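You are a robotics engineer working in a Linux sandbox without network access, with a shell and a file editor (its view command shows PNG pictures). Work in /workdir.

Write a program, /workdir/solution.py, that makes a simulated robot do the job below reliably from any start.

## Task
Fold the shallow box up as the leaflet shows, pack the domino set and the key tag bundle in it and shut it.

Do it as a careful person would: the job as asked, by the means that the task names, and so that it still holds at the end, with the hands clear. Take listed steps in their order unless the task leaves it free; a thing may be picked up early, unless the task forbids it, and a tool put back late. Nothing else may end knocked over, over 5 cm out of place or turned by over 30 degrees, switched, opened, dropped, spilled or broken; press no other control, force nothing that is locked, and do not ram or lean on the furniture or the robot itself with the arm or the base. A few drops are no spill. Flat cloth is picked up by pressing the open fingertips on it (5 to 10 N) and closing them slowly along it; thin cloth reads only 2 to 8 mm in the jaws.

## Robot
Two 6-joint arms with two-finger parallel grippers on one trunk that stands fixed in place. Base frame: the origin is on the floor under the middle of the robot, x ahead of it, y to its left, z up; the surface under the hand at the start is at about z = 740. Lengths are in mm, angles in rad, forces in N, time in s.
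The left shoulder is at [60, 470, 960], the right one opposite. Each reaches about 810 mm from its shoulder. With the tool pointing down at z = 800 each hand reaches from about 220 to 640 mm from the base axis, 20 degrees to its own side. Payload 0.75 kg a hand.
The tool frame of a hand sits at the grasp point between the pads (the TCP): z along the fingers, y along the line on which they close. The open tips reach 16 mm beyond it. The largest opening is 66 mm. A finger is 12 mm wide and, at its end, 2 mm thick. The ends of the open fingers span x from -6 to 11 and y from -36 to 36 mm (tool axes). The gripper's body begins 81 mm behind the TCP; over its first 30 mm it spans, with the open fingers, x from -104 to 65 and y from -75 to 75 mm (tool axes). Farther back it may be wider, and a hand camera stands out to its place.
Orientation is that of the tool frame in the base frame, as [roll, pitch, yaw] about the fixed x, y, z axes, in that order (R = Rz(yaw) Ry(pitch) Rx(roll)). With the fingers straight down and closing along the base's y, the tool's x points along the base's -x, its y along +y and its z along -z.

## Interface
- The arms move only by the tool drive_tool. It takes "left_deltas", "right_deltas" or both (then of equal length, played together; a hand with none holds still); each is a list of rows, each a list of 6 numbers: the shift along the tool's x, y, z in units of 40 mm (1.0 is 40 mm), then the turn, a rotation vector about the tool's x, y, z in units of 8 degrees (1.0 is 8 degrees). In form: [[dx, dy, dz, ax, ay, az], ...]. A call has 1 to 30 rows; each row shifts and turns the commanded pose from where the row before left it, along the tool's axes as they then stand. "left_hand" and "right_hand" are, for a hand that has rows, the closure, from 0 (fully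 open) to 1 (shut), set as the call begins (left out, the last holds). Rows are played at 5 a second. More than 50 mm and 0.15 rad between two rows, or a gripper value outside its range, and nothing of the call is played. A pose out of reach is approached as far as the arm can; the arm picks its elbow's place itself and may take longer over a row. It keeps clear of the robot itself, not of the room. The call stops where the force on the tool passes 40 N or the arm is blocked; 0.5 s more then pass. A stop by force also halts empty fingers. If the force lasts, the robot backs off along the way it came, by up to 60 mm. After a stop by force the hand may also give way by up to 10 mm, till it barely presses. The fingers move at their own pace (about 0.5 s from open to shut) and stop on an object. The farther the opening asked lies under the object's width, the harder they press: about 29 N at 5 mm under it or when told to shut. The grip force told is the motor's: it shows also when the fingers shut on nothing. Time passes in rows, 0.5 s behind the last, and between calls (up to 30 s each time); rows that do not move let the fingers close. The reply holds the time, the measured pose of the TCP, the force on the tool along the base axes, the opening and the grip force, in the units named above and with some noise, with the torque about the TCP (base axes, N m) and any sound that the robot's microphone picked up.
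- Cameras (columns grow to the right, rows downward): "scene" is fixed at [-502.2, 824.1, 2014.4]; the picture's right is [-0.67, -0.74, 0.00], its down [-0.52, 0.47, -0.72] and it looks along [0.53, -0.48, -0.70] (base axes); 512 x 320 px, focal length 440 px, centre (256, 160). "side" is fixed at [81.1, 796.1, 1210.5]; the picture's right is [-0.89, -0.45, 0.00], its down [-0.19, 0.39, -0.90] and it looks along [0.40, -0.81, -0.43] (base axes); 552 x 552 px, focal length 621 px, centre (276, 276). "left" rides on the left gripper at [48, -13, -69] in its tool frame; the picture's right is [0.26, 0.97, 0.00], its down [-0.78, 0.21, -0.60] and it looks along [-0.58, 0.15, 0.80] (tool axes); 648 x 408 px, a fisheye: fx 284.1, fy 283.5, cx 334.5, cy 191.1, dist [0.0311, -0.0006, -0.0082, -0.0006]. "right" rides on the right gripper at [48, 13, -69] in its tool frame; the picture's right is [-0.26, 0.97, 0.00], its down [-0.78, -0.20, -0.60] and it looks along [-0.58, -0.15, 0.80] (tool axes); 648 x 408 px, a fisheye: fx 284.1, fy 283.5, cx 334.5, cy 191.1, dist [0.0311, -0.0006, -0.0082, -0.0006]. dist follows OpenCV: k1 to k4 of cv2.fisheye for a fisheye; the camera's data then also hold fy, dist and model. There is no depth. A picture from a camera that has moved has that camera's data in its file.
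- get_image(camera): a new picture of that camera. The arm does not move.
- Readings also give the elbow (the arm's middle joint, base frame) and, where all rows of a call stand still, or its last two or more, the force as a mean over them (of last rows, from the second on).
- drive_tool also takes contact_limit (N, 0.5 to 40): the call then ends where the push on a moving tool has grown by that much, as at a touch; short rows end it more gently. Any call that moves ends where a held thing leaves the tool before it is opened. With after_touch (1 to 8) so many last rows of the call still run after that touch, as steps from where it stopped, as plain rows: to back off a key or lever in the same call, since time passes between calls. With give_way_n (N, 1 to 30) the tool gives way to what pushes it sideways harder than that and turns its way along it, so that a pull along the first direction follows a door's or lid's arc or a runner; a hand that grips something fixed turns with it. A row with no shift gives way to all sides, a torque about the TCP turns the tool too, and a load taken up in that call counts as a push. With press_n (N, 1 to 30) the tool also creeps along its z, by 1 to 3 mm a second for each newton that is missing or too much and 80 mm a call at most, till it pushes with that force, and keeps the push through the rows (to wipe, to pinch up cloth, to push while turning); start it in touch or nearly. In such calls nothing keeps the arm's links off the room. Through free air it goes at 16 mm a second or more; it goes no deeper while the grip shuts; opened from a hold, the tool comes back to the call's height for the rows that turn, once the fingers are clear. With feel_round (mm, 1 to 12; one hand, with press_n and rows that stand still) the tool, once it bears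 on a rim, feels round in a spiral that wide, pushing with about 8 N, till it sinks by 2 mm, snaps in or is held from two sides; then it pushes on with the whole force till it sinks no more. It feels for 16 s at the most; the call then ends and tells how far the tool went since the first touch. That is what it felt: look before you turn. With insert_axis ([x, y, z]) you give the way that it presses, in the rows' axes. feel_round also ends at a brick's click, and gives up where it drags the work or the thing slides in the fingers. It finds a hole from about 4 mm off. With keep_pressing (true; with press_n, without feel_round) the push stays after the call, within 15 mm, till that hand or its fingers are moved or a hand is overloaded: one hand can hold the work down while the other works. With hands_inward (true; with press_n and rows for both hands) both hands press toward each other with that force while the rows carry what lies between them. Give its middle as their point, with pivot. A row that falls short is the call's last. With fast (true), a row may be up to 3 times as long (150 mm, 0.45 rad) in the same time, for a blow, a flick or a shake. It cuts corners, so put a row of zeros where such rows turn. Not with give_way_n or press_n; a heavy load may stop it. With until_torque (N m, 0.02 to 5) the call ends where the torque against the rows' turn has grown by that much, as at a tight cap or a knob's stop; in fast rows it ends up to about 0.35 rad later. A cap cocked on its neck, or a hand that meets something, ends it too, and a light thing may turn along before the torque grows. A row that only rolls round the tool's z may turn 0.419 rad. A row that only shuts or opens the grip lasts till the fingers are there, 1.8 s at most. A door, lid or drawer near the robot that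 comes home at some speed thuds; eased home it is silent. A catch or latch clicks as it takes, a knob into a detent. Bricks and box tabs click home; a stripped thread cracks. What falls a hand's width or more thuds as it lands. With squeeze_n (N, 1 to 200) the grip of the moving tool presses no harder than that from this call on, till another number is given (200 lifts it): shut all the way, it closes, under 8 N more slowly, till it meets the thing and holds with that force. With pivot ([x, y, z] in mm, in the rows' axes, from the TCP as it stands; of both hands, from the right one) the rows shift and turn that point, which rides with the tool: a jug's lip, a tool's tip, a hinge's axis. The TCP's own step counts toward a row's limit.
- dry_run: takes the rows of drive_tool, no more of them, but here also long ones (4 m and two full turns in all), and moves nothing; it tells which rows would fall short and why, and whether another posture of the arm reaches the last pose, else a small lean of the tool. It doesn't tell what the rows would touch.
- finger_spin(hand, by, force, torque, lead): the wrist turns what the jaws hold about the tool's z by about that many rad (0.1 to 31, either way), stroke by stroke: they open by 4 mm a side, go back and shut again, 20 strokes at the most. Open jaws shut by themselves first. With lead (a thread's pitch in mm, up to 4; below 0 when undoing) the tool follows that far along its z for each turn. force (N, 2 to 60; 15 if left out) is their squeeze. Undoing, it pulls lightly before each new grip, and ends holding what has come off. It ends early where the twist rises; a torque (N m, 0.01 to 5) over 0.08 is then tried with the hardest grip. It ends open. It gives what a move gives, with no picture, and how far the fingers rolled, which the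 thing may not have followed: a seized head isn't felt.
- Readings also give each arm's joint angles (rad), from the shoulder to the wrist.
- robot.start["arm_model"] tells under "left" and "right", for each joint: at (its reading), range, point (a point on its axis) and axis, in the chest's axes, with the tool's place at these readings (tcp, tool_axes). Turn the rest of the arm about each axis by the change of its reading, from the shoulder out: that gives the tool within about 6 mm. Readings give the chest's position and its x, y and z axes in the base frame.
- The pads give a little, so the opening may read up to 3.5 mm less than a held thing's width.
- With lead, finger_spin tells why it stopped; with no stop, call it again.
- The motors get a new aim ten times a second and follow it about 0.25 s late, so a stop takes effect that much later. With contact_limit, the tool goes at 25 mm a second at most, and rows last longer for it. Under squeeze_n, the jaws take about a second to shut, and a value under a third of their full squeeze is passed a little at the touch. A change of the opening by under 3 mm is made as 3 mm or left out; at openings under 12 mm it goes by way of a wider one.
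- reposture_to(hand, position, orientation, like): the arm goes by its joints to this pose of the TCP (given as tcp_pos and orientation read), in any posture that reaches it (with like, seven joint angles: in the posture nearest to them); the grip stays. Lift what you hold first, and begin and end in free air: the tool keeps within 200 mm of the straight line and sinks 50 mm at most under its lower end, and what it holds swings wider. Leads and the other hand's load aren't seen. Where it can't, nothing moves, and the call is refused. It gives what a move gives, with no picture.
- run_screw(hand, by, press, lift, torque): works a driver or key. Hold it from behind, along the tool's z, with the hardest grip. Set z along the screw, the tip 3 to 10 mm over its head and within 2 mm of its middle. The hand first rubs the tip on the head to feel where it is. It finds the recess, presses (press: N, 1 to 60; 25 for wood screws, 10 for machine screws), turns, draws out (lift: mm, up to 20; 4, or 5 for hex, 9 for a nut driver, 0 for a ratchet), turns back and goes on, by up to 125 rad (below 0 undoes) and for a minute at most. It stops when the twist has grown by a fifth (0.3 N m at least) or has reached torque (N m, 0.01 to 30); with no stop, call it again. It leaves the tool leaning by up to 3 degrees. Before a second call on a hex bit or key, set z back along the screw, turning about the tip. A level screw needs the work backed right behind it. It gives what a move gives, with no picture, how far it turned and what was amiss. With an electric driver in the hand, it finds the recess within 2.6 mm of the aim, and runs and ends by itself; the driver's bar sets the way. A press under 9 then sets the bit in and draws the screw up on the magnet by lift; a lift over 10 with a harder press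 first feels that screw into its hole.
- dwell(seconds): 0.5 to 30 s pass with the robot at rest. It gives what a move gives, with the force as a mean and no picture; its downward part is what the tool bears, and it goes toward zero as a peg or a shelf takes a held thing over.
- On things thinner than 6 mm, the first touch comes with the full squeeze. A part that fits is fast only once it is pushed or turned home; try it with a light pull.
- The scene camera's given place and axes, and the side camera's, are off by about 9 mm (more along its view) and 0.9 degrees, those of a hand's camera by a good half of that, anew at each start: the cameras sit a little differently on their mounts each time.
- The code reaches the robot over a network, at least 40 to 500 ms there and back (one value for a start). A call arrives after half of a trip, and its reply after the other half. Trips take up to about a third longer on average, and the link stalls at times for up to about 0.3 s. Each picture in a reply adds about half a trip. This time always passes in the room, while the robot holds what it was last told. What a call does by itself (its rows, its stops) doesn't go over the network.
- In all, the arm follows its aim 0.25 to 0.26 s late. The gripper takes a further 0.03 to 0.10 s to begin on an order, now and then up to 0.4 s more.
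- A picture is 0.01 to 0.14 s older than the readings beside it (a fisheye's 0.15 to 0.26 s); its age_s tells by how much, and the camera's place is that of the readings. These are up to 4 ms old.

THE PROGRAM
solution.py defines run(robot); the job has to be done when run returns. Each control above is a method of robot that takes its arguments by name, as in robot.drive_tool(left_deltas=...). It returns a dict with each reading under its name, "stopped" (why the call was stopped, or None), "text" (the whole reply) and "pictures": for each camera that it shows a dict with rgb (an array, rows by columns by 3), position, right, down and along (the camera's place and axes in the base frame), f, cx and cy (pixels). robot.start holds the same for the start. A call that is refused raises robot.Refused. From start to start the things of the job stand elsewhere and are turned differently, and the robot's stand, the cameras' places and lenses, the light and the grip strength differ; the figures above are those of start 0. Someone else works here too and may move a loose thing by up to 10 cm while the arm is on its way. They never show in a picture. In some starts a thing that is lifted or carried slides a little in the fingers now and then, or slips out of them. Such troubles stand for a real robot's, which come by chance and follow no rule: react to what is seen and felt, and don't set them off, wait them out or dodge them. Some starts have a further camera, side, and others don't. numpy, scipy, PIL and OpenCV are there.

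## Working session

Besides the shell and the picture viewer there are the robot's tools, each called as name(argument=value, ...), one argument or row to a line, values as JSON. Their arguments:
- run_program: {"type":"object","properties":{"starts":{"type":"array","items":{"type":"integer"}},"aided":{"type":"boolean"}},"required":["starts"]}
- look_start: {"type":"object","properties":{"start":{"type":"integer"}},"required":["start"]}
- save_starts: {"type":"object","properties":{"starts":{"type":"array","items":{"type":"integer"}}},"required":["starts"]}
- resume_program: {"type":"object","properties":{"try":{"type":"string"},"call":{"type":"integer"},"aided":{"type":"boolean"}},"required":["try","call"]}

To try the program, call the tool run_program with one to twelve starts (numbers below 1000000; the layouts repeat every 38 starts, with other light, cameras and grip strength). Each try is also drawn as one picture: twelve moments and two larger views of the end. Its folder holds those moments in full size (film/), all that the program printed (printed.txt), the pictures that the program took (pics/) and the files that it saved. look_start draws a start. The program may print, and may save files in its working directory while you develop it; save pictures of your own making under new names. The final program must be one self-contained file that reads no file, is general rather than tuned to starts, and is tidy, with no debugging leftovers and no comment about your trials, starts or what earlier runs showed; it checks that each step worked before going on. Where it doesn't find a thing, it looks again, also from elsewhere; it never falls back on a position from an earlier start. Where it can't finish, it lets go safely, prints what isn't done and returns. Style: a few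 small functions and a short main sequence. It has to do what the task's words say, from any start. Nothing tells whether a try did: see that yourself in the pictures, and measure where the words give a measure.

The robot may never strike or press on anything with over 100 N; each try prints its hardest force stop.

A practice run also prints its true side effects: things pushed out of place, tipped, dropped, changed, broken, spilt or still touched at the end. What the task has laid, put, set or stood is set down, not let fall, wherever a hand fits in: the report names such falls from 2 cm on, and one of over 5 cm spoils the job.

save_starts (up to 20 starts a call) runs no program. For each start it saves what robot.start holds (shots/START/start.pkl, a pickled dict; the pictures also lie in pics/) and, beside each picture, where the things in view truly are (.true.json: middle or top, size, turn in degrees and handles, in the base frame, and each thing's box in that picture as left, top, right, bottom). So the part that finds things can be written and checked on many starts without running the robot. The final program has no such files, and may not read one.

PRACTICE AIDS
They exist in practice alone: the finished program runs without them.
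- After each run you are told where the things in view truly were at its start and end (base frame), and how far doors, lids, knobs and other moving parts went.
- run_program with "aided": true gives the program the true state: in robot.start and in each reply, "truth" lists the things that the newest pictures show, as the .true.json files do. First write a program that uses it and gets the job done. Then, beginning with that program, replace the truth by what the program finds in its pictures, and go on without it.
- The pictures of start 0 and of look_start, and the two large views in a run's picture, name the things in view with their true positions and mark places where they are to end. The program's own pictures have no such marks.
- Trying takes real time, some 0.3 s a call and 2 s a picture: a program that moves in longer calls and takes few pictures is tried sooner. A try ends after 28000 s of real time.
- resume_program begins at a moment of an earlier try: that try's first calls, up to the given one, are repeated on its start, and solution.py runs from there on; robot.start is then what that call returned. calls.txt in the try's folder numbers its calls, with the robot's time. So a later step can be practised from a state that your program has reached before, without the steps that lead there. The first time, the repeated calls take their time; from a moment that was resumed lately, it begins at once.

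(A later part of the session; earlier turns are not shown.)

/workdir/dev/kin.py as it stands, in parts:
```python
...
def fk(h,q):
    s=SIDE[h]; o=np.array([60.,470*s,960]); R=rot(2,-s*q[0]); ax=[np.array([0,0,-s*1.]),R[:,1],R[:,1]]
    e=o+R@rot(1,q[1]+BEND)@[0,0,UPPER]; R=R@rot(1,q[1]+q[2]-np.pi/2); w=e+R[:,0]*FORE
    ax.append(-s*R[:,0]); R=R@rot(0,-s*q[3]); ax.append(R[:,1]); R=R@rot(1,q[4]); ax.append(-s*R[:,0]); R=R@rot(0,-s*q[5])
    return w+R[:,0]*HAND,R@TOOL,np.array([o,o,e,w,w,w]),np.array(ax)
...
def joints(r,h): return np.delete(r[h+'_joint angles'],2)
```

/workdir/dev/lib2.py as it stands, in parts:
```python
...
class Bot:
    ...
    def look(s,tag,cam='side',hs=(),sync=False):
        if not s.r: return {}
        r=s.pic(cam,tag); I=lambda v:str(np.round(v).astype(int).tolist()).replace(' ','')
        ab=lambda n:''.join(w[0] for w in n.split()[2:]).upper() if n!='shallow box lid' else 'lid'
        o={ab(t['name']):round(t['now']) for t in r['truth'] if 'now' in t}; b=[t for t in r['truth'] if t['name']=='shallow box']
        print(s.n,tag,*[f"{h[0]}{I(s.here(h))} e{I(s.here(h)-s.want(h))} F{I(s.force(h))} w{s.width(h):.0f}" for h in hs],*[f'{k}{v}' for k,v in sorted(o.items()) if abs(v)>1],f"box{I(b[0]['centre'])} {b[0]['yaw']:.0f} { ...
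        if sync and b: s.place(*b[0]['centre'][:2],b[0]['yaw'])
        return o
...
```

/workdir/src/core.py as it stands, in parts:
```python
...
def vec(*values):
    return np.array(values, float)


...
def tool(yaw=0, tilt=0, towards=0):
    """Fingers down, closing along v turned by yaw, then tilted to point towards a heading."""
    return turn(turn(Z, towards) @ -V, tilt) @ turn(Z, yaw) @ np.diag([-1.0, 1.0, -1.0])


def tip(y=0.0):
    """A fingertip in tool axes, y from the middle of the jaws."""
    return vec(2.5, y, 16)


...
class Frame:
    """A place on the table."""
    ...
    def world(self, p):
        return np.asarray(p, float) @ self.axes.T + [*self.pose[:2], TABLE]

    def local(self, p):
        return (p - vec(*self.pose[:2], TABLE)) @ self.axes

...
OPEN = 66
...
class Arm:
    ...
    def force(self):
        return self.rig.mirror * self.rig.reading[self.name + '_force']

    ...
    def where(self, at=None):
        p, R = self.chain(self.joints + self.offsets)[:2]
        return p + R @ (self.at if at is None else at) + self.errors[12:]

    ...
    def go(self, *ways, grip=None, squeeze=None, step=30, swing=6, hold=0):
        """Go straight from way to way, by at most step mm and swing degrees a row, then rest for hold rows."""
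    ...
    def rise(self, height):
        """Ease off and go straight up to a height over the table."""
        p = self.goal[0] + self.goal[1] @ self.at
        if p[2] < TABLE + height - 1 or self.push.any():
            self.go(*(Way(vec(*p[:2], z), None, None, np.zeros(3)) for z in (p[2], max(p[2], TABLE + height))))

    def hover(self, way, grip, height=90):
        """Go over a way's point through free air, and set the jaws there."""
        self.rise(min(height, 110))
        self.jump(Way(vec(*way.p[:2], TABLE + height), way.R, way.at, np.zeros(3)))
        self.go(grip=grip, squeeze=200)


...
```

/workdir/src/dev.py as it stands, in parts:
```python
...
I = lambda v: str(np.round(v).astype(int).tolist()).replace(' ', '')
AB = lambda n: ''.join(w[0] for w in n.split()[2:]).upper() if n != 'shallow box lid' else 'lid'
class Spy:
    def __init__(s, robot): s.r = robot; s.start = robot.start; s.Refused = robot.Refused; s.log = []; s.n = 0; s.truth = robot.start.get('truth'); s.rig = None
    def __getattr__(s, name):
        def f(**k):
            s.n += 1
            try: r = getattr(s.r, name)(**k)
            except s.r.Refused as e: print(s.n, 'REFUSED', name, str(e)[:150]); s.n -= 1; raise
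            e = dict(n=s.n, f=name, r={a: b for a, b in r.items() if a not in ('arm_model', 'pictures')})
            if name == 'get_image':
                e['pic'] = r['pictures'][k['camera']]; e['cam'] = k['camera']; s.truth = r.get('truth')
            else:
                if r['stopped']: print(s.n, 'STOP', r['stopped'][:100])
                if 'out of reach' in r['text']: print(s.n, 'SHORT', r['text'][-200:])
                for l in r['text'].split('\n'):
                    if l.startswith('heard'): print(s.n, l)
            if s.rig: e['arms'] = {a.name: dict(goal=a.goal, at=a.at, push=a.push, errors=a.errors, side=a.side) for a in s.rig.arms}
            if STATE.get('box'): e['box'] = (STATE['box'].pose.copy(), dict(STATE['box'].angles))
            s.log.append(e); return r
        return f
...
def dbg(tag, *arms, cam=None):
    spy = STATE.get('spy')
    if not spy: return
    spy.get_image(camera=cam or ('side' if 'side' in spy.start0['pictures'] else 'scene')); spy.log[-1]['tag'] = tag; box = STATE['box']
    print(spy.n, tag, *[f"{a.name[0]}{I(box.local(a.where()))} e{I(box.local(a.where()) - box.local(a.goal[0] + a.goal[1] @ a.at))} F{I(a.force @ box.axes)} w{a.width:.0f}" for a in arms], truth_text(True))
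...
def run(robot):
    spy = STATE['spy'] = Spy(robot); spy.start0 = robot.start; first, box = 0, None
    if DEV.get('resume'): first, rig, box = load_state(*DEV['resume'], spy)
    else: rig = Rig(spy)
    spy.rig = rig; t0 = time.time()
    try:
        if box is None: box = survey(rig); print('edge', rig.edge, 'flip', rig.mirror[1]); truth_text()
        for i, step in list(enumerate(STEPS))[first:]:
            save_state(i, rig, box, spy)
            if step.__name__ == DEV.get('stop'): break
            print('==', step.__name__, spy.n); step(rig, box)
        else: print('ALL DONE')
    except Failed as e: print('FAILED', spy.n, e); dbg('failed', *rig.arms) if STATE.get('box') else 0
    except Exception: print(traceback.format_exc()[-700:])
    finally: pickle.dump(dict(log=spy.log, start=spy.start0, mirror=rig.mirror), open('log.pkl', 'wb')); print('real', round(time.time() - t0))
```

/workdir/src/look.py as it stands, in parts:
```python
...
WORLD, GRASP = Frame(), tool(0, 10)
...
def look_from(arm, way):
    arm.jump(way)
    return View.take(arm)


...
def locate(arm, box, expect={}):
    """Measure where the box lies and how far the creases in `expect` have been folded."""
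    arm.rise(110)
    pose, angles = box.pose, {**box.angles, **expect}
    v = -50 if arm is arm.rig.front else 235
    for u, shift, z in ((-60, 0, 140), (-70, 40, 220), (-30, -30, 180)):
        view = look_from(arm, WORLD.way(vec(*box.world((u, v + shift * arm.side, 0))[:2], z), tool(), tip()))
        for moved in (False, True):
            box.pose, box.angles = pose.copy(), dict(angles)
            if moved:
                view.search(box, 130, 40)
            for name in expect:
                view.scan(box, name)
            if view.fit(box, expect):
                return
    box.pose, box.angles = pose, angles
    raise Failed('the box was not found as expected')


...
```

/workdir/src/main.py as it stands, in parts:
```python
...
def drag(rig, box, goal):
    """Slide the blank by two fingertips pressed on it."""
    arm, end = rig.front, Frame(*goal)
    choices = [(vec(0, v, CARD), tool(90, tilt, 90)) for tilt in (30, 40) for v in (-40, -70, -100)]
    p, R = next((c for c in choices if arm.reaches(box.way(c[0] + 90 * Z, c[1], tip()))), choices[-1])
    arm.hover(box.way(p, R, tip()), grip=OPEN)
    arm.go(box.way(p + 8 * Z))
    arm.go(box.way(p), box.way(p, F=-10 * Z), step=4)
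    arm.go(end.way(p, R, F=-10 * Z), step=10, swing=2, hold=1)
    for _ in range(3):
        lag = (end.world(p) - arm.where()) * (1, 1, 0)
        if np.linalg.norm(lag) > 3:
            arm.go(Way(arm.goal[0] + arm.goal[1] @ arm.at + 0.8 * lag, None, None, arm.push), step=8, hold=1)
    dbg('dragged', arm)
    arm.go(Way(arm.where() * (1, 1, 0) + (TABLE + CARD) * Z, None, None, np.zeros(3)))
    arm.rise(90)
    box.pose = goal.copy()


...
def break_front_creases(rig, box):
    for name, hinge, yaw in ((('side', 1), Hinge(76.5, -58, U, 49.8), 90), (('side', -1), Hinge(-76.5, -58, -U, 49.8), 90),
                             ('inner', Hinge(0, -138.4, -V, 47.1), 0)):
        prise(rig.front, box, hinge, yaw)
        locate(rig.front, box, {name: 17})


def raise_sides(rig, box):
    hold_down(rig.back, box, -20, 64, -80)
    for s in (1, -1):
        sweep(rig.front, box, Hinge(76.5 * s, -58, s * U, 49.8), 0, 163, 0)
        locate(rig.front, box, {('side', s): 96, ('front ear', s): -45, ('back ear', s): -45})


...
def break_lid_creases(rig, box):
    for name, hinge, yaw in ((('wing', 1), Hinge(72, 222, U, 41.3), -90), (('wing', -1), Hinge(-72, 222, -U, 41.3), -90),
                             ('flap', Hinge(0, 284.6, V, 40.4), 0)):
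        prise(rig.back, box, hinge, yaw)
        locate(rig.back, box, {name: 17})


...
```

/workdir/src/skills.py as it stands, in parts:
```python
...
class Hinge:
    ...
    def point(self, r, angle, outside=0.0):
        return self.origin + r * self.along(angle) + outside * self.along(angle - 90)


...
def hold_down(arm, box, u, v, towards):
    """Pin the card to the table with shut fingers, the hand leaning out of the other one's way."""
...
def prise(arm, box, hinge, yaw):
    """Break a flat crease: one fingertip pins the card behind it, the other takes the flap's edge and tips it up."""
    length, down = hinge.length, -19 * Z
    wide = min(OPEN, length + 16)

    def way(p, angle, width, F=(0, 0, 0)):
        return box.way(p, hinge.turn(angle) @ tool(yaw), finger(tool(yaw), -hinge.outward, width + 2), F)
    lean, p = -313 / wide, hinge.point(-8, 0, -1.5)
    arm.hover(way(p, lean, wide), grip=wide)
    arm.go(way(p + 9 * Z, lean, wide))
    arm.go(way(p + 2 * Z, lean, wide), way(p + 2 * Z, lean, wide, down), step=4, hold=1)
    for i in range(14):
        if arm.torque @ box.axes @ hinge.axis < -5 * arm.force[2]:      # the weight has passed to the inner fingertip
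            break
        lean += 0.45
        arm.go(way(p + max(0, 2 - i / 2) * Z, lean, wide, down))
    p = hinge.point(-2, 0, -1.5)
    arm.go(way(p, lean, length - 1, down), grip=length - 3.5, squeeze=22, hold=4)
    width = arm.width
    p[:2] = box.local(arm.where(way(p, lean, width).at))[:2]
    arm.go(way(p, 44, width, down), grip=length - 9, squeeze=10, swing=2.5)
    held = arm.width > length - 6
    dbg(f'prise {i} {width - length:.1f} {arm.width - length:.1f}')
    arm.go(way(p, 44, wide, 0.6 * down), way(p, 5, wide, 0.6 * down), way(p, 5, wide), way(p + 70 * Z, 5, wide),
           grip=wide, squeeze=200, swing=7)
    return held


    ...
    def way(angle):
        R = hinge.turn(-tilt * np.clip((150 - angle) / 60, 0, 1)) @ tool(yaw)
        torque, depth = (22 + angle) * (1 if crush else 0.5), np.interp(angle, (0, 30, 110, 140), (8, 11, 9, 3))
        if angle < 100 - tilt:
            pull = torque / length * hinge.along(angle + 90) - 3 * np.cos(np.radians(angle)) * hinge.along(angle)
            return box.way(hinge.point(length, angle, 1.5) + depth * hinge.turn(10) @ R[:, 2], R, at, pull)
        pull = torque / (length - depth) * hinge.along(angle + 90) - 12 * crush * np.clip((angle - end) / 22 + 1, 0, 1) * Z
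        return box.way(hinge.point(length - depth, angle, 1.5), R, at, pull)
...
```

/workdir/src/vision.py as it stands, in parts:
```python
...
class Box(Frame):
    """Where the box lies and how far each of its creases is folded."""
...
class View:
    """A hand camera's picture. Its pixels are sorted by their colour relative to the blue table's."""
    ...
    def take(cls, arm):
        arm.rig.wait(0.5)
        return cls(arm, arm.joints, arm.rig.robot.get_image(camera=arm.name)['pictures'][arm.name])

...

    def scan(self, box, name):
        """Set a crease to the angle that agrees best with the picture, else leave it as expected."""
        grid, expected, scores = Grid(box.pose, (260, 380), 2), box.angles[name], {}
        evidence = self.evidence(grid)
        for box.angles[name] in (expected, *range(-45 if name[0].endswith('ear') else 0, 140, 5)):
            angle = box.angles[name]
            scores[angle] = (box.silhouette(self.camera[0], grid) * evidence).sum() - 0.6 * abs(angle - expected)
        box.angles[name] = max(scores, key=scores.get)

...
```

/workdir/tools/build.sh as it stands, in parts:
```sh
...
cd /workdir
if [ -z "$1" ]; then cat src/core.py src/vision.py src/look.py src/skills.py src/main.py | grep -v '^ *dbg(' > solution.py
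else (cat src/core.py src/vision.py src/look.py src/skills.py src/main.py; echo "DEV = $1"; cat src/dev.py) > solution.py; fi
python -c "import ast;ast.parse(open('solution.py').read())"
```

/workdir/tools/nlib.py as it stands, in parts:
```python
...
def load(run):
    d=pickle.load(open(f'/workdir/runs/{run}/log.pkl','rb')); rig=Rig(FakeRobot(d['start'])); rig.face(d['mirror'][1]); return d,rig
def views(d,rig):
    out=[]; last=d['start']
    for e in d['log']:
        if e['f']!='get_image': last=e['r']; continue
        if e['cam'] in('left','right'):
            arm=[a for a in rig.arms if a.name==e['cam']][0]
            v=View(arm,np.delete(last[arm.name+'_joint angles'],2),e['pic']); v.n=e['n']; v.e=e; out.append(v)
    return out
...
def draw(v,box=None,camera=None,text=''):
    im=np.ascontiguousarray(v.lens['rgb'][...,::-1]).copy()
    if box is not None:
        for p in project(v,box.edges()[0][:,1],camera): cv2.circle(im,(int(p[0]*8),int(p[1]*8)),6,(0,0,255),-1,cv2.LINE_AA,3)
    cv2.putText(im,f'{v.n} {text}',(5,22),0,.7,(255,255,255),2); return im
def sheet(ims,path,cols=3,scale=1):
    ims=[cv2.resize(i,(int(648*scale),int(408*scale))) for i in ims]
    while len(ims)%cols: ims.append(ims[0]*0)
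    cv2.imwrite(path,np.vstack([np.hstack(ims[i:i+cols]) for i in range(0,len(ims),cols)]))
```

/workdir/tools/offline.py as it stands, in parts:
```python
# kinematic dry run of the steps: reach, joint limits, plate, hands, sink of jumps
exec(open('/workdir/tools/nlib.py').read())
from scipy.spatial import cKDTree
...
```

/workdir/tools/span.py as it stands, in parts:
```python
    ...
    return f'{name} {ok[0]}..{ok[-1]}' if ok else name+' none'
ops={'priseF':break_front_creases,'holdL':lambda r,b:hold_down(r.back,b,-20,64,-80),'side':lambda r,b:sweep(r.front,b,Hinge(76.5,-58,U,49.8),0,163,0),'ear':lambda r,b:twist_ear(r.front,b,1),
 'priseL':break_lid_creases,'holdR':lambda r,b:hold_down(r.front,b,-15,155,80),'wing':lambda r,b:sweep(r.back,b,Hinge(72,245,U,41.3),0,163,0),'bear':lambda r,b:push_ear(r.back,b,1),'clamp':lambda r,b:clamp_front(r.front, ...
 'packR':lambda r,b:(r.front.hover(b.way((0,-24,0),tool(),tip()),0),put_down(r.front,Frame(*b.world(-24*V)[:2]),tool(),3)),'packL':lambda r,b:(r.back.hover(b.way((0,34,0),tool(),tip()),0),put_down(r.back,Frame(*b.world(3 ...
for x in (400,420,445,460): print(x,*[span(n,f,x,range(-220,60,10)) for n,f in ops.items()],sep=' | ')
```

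```bash
cd /workdir; cat > tools/trace.py <<'EOF'
# tools/trace.py run a b : readings of both hands in the box frame
exec(open('/workdir/tools/nlib.py').read())
d,rig=load(sys.argv[1]); I=lambda v:str(np.round(v).astype(int).tolist()).replace(' ','')
for e in d['log']:
    if int(sys.argv[2])<=e['n']<=int(sys.argv[3]) and e['f']!='get_image':
        rig.reading=e['r']; box=Box(*e['box'][0]); o=f"{e['n']} {e['f'][:5]}"
        for a in rig.arms:
            s=e['arms'][a.name]; a.errors=s['errors']; a.at=s['at']
            if len(sys.argv)>4 and a.name[0]!=sys.argv[4]: continue
            o+=f" | {a.name[0]}{I(box.local(a.where()))} e{I((a.where()-s['goal'][0]-s['goal'][1]@a.at)@box.axes)} F{I(a.force@box.axes)} ff{I(s['push']@box.axes)} w{a.width:.1f} g{e['r'][a.name+'_grip_force']:.0f}"
        print(o)
EOF
python tools/trace.py 060_start0 148 162 r; python tools/trace.py 060_start0 197 218; cat runs/045_start0/printed.txt | head -8 | cut -c1-150
```

```text
149 repos | r[70,-58,98] e[1,0,8] F[-4,-3,-1] ff[0,0,0] w65.9 g0
150 drive | r[70,-58,97] e[2,0,7] F[-4,-3,0] ff[0,0,0] w65.9 g0
151 drive | r[68,-58,15] e[0,0,3] F[0,0,1] ff[0,0,0] w65.9 g0
152 drive | r[69,-59,4] e[1,-1,-1] F[-3,-1,23] ff[0,0,-19] w64.5 g0
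153 drive | r[69,-58,5] e[0,0,0] F[0,2,13] ff[0,0,-19] w65.2 g0
154 drive | r[69,-58,5] e[0,0,1] F[1,0,14] ff[0,0,-19] w65.2 g0
155 drive | r[68,-59,4] e[0,-1,0] F[0,0,13] ff[0,0,-19] w65.2 g0
156 drive | r[69,-59,3] e[0,-1,0] F[-1,0,14] ff[0,0,-19] w65.2 g0
157 drive | r[69,-59,3] e[1,-1,0] F[2,2,12] ff[0,0,-19] w65.9 g0
158 drive | r[75,-58,3] e[0,0,0] F[4,3,8] ff[0,0,-19] w48.2 g6
159 drive | r[73,-58,2] e[-2,1,-1] F[0,-1,3] ff[0,0,-19] w40.9 g0
160 drive | r[72,-58,2] e[-3,0,-1] F[0,-1,2] ff[0,0,-19] w41.0 g0
161 drive | r[72,-58,1] e[-3,0,-2] F[1,2,20] ff[0,0,-19] w38.8 g0
197 repos | r[-62,-50,143] e[0,0,3] F[-1,-2,0] ff[0,0,0] w63.1 g0 | l[-21,65,96] e[-1,1,6] F[-2,2,1] ff[0,0,0] w46.5 g0
198 drive | r[-62,-50,143] e[0,0,3] F[-1,-1,1] ff[0,0,0] w63.1 g0 | l[-19,64,97] e[1,0,7] F[-2,1,0] ff[0,0,0] w0.0 g21
199 drive | r[-62,-49,144] e[0,1,4] F[-1,-2,1] ff[0,0,0] w63.1 g0 | l[-20,64,13] e[0,0,2] F[-1,2,1] ff[0,0,0] w0.0 g20
200 drive | r[-62,-49,144] e[0,1,4] F[-1,-2,0] ff[0,0,0] w63.1 g0 | l[-20,64,5] e[0,0,2] F[1,-2,27] ff[0,0,-21] w0.0 g21
201 repos | r[135,-58,98] e[1,0,8] F[-5,-3,-1] ff[0,0,0] w63.1 g0 | l[-20,64,5] e[0,0,2] F[1,-2,26] ff[0,0,-21] w0.0 g20
202 drive | r[136,-59,98] e[2,-1,8] F[-4,-4,0] ff[0,0,0] w0.0 g21 | l[-20,64,5] e[0,0,2] F[1,-2,25] ff[0,0,-21] w0.0 g21
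203 drive | r[135,-59,22] e[1,-1,4] F[1,1,1] ff[0,0,0] w0.0 g21 | l[-19,64,6] e[1,0,3] F[1,-2,26] ff[0,0,-21] w0.0 g21
204 drive | r[23,-61,3] e[-9,-3,-13] F[0,0,7] ff[-1,0,-16] w0.0 g20 | l[-20,64,6] e[0,0,3] F[1,-3,25] ff[0,0,-21] w0.0 g21
205 dwell | r[23,-61,3] e[-9,-3,-13] F[1,0,8] ff[-1,0,-16] w0.0 g21 | l[-21,63,6] e[-1,-1,3] F[1,-3,25] ff[0,0,-21] w0.0 g21
207 drive | r[95,-58,96] e[0,0,1] F[1,-1,-2] ff[0,0,0] w0.0 g20 | l[-21,63,6] e[-1,-1,3] F[0,-1,26] ff[0,0,-21] w0.0 g20
208 drive | r[95,-60,110] e[1,-2,0] F[0,0,-3] ff[0,0,0] w0.0 g21 | l[-21,63,6] e[-1,-1,3] F[-1,-2,26] ff[0,0,-21] w0.0 g20
209 repos | r[-58,-50,137] e[2,0,-3] F[2,2,0] ff[0,0,0] w0.0 g21 | l[-21,63,6] e[-1,-1,3] F[0,-1,25] ff[0,0,-21] w0.0 g20
210 dwell | r[-59,-50,137] e[1,0,-3] F[2,2,0] ff[0,0,0] w0.0 g20 | l[-21,63,6] e[-1,-1,3] F[0,-1,25] ff[0,0,-21] w0.0 g20
212 repos | r[-134,-57,87] e[0,1,-3] F[1,3,-1] ff[0,0,0] w0.0 g21 | l[-21,63,6] e[-1,-1,3] F[1,-1,26] ff[0,0,-21] w0.0 g20
213 drive | r[-134,-58,87] e[0,0,-3] F[2,2,-1] ff[0,0,0] w0.0 g21 | l[-21,63,6] e[-1,-1,3] F[1,-2,25] ff[0,0,-21] w0.0 g21
214 drive | r[-134,-58,18] e[0,0,0] F[1,0,1] ff[0,0,0] w0.0 g21 | l[-21,63,6] e[-1,-1,3] F[-1,-1,25] ff[0,0,-21] w0.0 g20
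215 drive | r[-43,-54,21] e[-11,4,4] F[-11,-8,27] ff[1,0,-16] w0.0 g21 | l[-19,66,5] e[1,2,2] F[1,2,28] ff[0,0,-21] w0.0 g20
216 dwell | r[-41,-54,20] e[-9,4,3] F[-9,-6,25] ff[1,0,-16] w0.0 g21 | l[-18,67,6] e[2,3,3] F[1,0,28] ff[0,0,-21] w0.0 g21
218 drive | r[-94,-58,94] e[0,0,-1] F[1,0,-1] ff[0,0,0] w0.0 g21 | l[-19,66,6] e[1,2,3] F[-1,3,29] ff[0,0,-21] w0.0 g20
75 rest IW15 LBE-45 LFE-45 LLW20 LS96 RBE-45 RLW18 RS96 box[401,-73,741] -2 0
88 rest IW15 LBE-45 LFE83 LLW20 LS87 RBE-45 RFE85 RS87 box[400,-72,741] -2 0
93 wall 90 r[1,-60,85] e[1,1,1] F[-1,-4,1] w20 FW90 IW31 LBE-45 LFE90 LLW20 LS86 RBE-45 RFE90 RS87 WT10 box[400,-72,741] -2 0
95 both r[1,-50,75] e[1,1,2] F[2,-1,2] w20 FW90 IW43 LBE-45 LFE90 LLW20 LS86 RBE-45 RFE90 RS87 WT19 box[400,-72,741] -2 0
97 a 20 r[1,-66,63] e[1,3,-1] F[4,-3,10] w20 FW90 IW43 LBE-45 LFE90 LLW20 LS86 RBE-45 RFE90 RS87 WT28 box[400,-72,741] -2 0
99 a 45 r[1,-64,55] e[1,2,-3] F[3,0,8] w19 FW90 IW41 LBE-45 LFE91 LLW20 LS87 RBE-45 RFE90 RS88 WT62 box[400,-72,741] -2 0
101 a 70 r[-5,-62,44] e[-5,3,-7] F[0,1,6] w20 FW87 IW38 LBE-45 LFE89 LLW20 LS89 RBE-45 RFE89 RS89 WT90 box[400,-72,741] -2 0
103 a 92 r[-6,-61,38] e[-6,4,-7] F[-1,0,7] w20 FW88 IW54 LBE-45 LFE90 LLW20 LS89 RBE-45 RFE90 RS89 WT89 box[400,-72,741] -2 0
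```

```bash
cd /workdir; cat runs/039_start0/printed.txt | head -8| cut -c1-150; cat runs/044_start0/printed.txt | head -12| cut -c1-150;  cat runs/052_start0/printed.txt | head -8| cut -c1-150; python - <<'EOF'
import pickle,numpy as np
exec(open('dev/kin.py').read())
L=pickle.load(open('runs/045_start0/log.pkl','rb'))
for l in L:
    if l and 64<l['n']<76 and 'right_force' in l['r']:
        o=str(l['n'])
        for h in('right','left'):
            dq={'left':np.radians([.2,.2,-.2,-1.1,.4,-2.6]),'right':np.radians([0,-.1,0,.7,-.8,-2.7])}[h]
            p,R=fk(h,joints(l['r'],h)+dq)[:2]; x=(p+R@l['at'][h]-l['O'])@l['B']; w=(l['des'][h][0]+l['des'][h][1]@l['at'][h]-l['O'])@l['B']
            o+=f" | {x.round()} e{(x-w).round()} F{np.round(l['r'][h+'_force'])}"
        print(o)
EOF
ls runs/060_start0/film
```

```text
69 swept r[39,-55,27] e[7,3,10] F[0,-2,25] w0 IW15 LS18 RBE-38 RFE-38 RLW18 RS150 box[400,-74,741] -3 0
71 held r[34,-54,18] e[2,4,2] F[5,4,17] w0 IW15 LS18 RBE-78 RFE-78 RLW18 RS161 box[400,-74,741] -3 0
73 rest IW15 LLW20 LS18 RBE-40 RFE-40 RLW18 RS89 box[400,-74,741] -3 0
76 swept r[-33,-60,23] e[-1,-2,6] F[-7,-7,26] w0 IW15 LBE-61 LFE-61 LS157 RBE-40 RFE-40 RLW18 RS89 box[400,-73,741] -2 0
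78 held r[-30,-60,17] e[2,-2,0] F[-6,-5,21] w0 IW15 LBE-79 LFE-79 LS161 RBE-40 RFE-40 RLW18 RS89 box[400,-73,741] -2 0
80 rest IW15 LBE-41 LFE-41 LLW20 LS90 RBE-40 RLW18 RS89 box[400,-73,741] -2 0
91 rest IW15 LBE-41 LFE78 LS87 RBE-40 RFE78 RLW18 RS88 box[399,-73,741] -2 0
94 under r[-1,-184,6] e[-1,2,0] F[-3,-4,1] w0 IW14 LBE-41 LFE77 LS87 RBE-40 RFE78 RLW18 RS88 box[399,-73,741] -2 0
held 158 [('right side', 161.2), ('right back ear', -78.9)]
rest 161 [('right side', 96.6), ('right back ear', -45.3)]
30 s later 193 [('right side', 96.5), ('right back ear', -45.3)]
held 198 [('right side', 161.1), ('right back ear', -78.9)]
rest 202 [('right side', 96.6), ('right back ear', -45.3)]
held 207 [('right side', 160.9), ('right back ear', -78.8)]
rest 210 [('right side', 96.6), ('right back ear', -45.3)]
held 216 [('right side', 161.1), ('right back ear', -78.9)]
rest 219 [('right side', 96.6), ('right back ear', -45.3)]
held 286 [('right side', 161.1), ('right back ear', -78.9)]
rest 289 [('right side', 96.6), ('right back ear', -45.3)]
30 s later 321 [('right side', 96.5), ('right back ear', -45.3)]
148 rest FW89 IW90 LBE-45 LF17 LLW103 LS90 RBE-45 RLW103 RS90 WT89 box[401,-74,742] -2 0
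154 rest FW89 IW90 LBE-45 LF103 LLW103 LS90 RBE-45 RLW103 RS90 WT89 box[400,-74,742] -2 0
162 held l[67,51,53] e[9,5,4] F[-5,2,1] w0 FW90 IW92 LBE-45 LFE90 LS90 RBE172 RFE90 RLW103 RS89 WT89 box[400,-73,742] -3 0
167 held l[-64,39,52] e[-6,-7,3] F[0,4,3] w0 FW90 IW92 LBE172 LFE90 LLW103 LS90 RBE103 RFE90 RS89 WT89 box[399,-74,741] -3 0
169 rest FW90 IW92 LBE103 LFE90 LLW103 LS90 RBE103 RFE90 RS89 WT89 box[399,-74,742] -3 0
65 | [  -2. -131.   83.] e[ 5.  1. 10.] F[ 1. -0. -0.] | [-2. 63. 14.] e[-2. -1.  3.] F[-2.  2.  2.]
66 | [  -2. -131.   83.] e[ 5.  1. 10.] F[ 1. -0. -0.] | [-2. 64.  2.] e[-2.  0. -1.] F[ 4. -6. 21.]
67 | [135. -58.  23.] e[1. 0. 5.] F[-0.  0.  0.] | [-2. 65.  2.] e[-2.  1. -1.] F[ 3. -3. 23.]
68 | [ 38. -55.  27.] e[ 6.  3. 11.] F[ 1. -2. 24.] | [-2. 65.  3.] e[-2.  1. -0.] F[ 3. -6. 22.]
69 | [ 34. -55.  18.] e[1. 3. 1.] F[ 4.  1. 18.] | [-4. 65.  2.] e[-4.  1. -1.] F[ 2. -4. 23.]
70 | [ 96. -61.  94.] e[ 1. -3. -1.] F[ 1. -0. -2.] | [-4. 65.  2.] e[-4.  1. -1.] F[ 2. -2. 24.]
71 | [-133.  -58.   20.] e[-0. -0.  2.] F[ 0.  0. -0.] | [-4. 65.  2.] e[-4.  1. -1.] F[ 0. -3. 24.]
72 | [-32. -59.  22.] e[-0. -1.  5.] F[-5. -5. 22.] | [-3. 66.  2.] e[-3.  2. -1.] F[ 1. -5. 26.]
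73 | [-30. -59.  17.] e[ 2. -1.  0.] F[-6. -4. 20.] | [-3. 65.  3.] e[-3.  1. -0.] F[ 1. -1. 23.]
74 | [-92. -58.  95.] e[ 3. -0. -0.] F[-0. -0. -2.] | [-3. 65.  3.] e[-3.  1. -0.] F[ 0.  0. 26.]
75 | [-92. -58.  95.] e[ 3. -0. -0.] F[-0. -0. -2.] | [-3. 65.  3.] e[-3.  1. -0.] F[ 0.  0. 26.]
00_0s.png
01_35s.png
02_63s.png
03_100s.png
04_140s.png
05_198s.png
06_246s.png
07_355s.png
08_493s.png
09_639s.png
10_709s.png
11_815s.png
```

```bash
cd /workdir; cat > tools/locs.py <<'EOF'
# tools/locs.py run n1 n2 ... : the hand pictures with the box model as it was after the next call
exec(open('/workdir/tools/nlib.py').read())
d,rig=load(sys.argv[1]); vs={v.n:v for v in views(d,rig)}; ims=[]
for n in map(int,sys.argv[2:]):
    e=[e for e in d['log'] if e['n']==n][0]
    if n not in vs: ims.append(cv2.putText(cv2.resize(np.ascontiguousarray(e['pic']['rgb'][...,::-1]),(648,408)),str(n),(5,22),0,.7,(255,255,255),2)); continue
    v=vs[n]; v.arm.errors=v.e['arms'][v.arm.name]['errors']; nx=[e for e in d['log'] if e['n']>n][0]
    box=Box(*nx['box'][0]); box.angles=nx['box'][1]; ims.append(draw(v,box))
sheet(ims,'/workdir/v/a.png',3,.85)
EOF
python tools/locs.py 060_start0 167 211 222 300 367 419
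```

```text
(no output)
```

View /workdir/v/a.png

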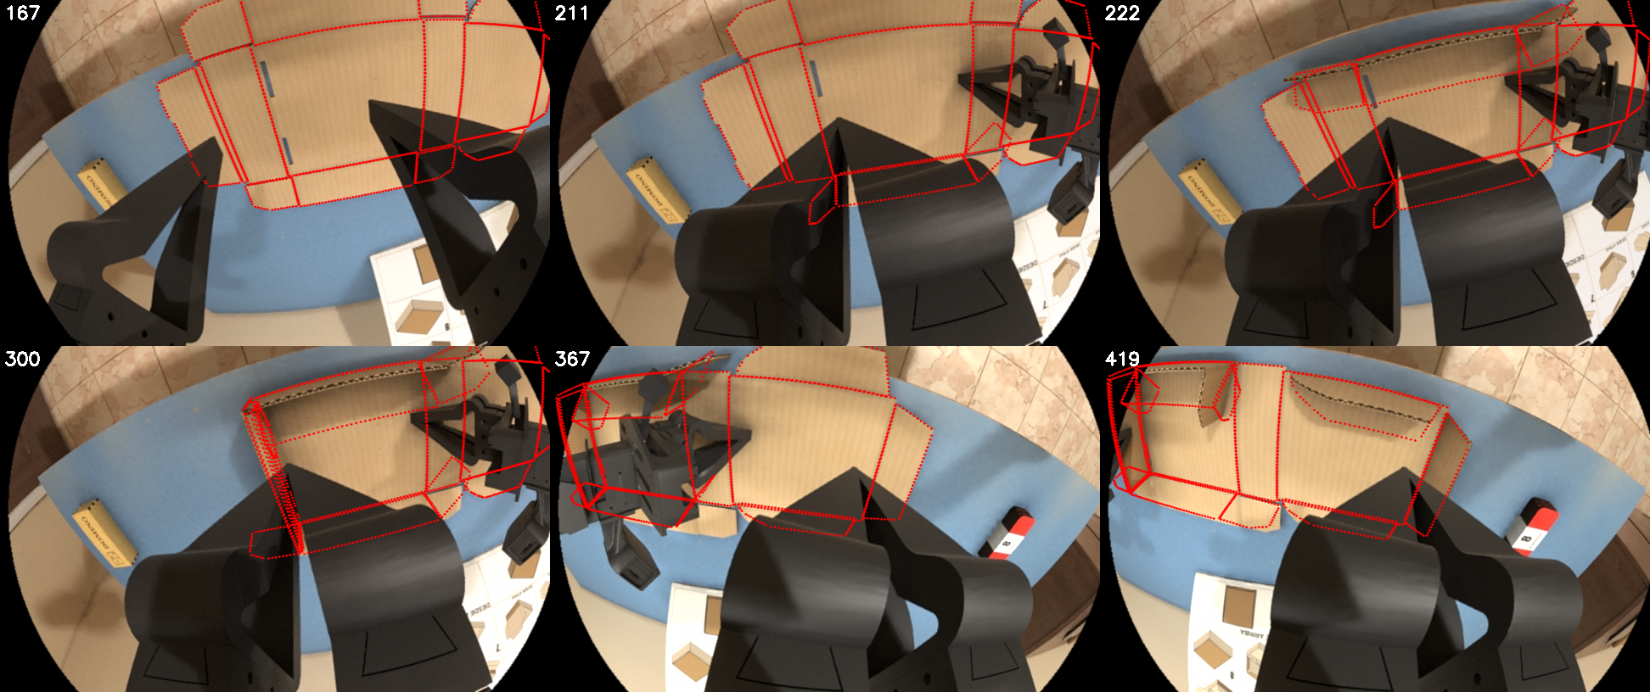

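```bash
cd /workdir; python - <<'EOF'
s=open('src/main.py').read()
s=s.replace("hold_down(rig.back, box, -20, 64, -80)","hold_down(rig.back, box, 0, 64, -90)")
s=s.replace("""        prise(rig.front, box, hinge, yaw)
        locate(rig.front, box, {name: 17})
""","""        for _ in range(3):
            held = prise(rig.front, box, hinge, yaw)
            locate(rig.front, box, {name: 17})
            if held:
                break
""").replace("""        prise(rig.back, box, hinge, yaw)
        locate(rig.back, box, {name: 17})
""","""        for _ in range(3):
            held = prise(rig.back, box, hinge, yaw)
            locate(rig.back, box, {name: 17})
            if held:
                break
""")
open('src/main.py','w').write(s)
s=open('src/skills.py').read()
s=s.replace("length, down = hinge.length, -19 * Z","length, down = hinge.length, -22 * Z")
s=s.replace("""    p = hinge.point(-2, 0, -1.5)
    arm.go(way(p, lean, length - 1, down), grip=length - 3.5, squeeze=22, hold=4)
""","""    p = hinge.point(-5, 0, -1.5)
    arm.go(way(p, lean, length + 3, down), grip=length + 0.5, squeeze=22, hold=4)
""")
s=s.replace("dbg(f'prise {i} {width - length:.1f} {arm.width - length:.1f}')","dbg(f'prise {i} {width - length:.1f} {arm.width - length:.1f} F{arm.force[2]:.0f}')")
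open('src/skills.py','w').write(s)
s=open('src/look.py').read()
s=s.replace("""    arm.rise(110)
    pose, angles = box.pose, {**box.angles, **expect}
""","""    pose, before = box.pose, dict(box.angles)
""").replace("""        view = look_from(arm, WORLD.way(vec(*box.world((u, v + shift * arm.side, 0))[:2], z), tool(), tip()))
""","""        arm.hover(Frame(*pose).way((u, v + shift * arm.side, 0), tool(), tip()), OPEN, z)
        view = View.take(arm)
""").replace("box.pose, box.angles = pose.copy(), dict(angles)","box.pose, box.angles = pose.copy(), {**before, **expect}").replace("view.scan(box, name)","view.scan(box, name, before[name])").replace("box.pose, box.angles = pose, angles","box.pose, box.angles = pose, before")
open('src/look.py','w').write(s)
s=open('src/vision.py').read()
s=s.replace('''    def scan(self, box, name):
        """Set a crease to the angle that agrees best with the picture, else leave it as expected."""''','''    def scan(self, box, name, before):
        """Set a crease back from its expected angle towards its former one, if that agrees better with the picture."""''')
s=s.replace("for box.angles[name] in (expected, *range(-45 if name[0].endswith('ear') else 0, 140, 5)):\n            angle = box.angles[name]\n","for angle in np.linspace(before, expected, 12):\n            box.angles[name] = angle\n")
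open('src/vision.py','w').write(s)
s=open('src/dev.py').read()
s=s.replace("class Spy:","import builtins\ndef print(*a): \n    with open('out.txt', 'a') as f: builtins.print(*a, file=f)\nclass Spy:",1)
s=s.replace("print('real', round(time.time() - t0))","print('real', round(time.time() - t0)); builtins.print(''.join(open('out.txt').readlines()[-3:])[-250:])")
s=s.replace("print(s.n, 'STOP', r['stopped'][:100])","print(s.n, 'STOP', r['stopped'][8:70])")
open('src/dev.py','w').write(s)
EOF
sed -i "s/hold_down(r.back,b,-20,64,-80)/hold_down(r.back,b,0,64,-90)/; s/for x in (400,420,445,460)/for x in (402,435,450)/" tools/span.py; python tools/span.py
tools/build.sh "dict(stop='shift_box')"
```

```text
402 | priseF -220..-50 | holdL -190..50 | side -220..-70 | ear -220..20 | priseL -120..50 | holdR -220..0 | wing -130..50 | bear -90..50 | clamp -220..50 | packR -220..30 | packL -40..50
435 | priseF -220..-90 | holdL -170..50 | side -220..-120 | ear -220..-10 | priseL -80..50 | holdR -220..-30 | wing -90..50 | bear -50..50 | clamp -220..50 | packR -220..10 | packL -20..50
450 | priseF -220..-120 | holdL -150..50 | side -220..-150 | ear -220..-30 | priseL -60..50 | holdR -220..-40 | wing -60..50 | bear -30..50 | clamp -220..50 | packR -220..-10 | packL 0..50
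```

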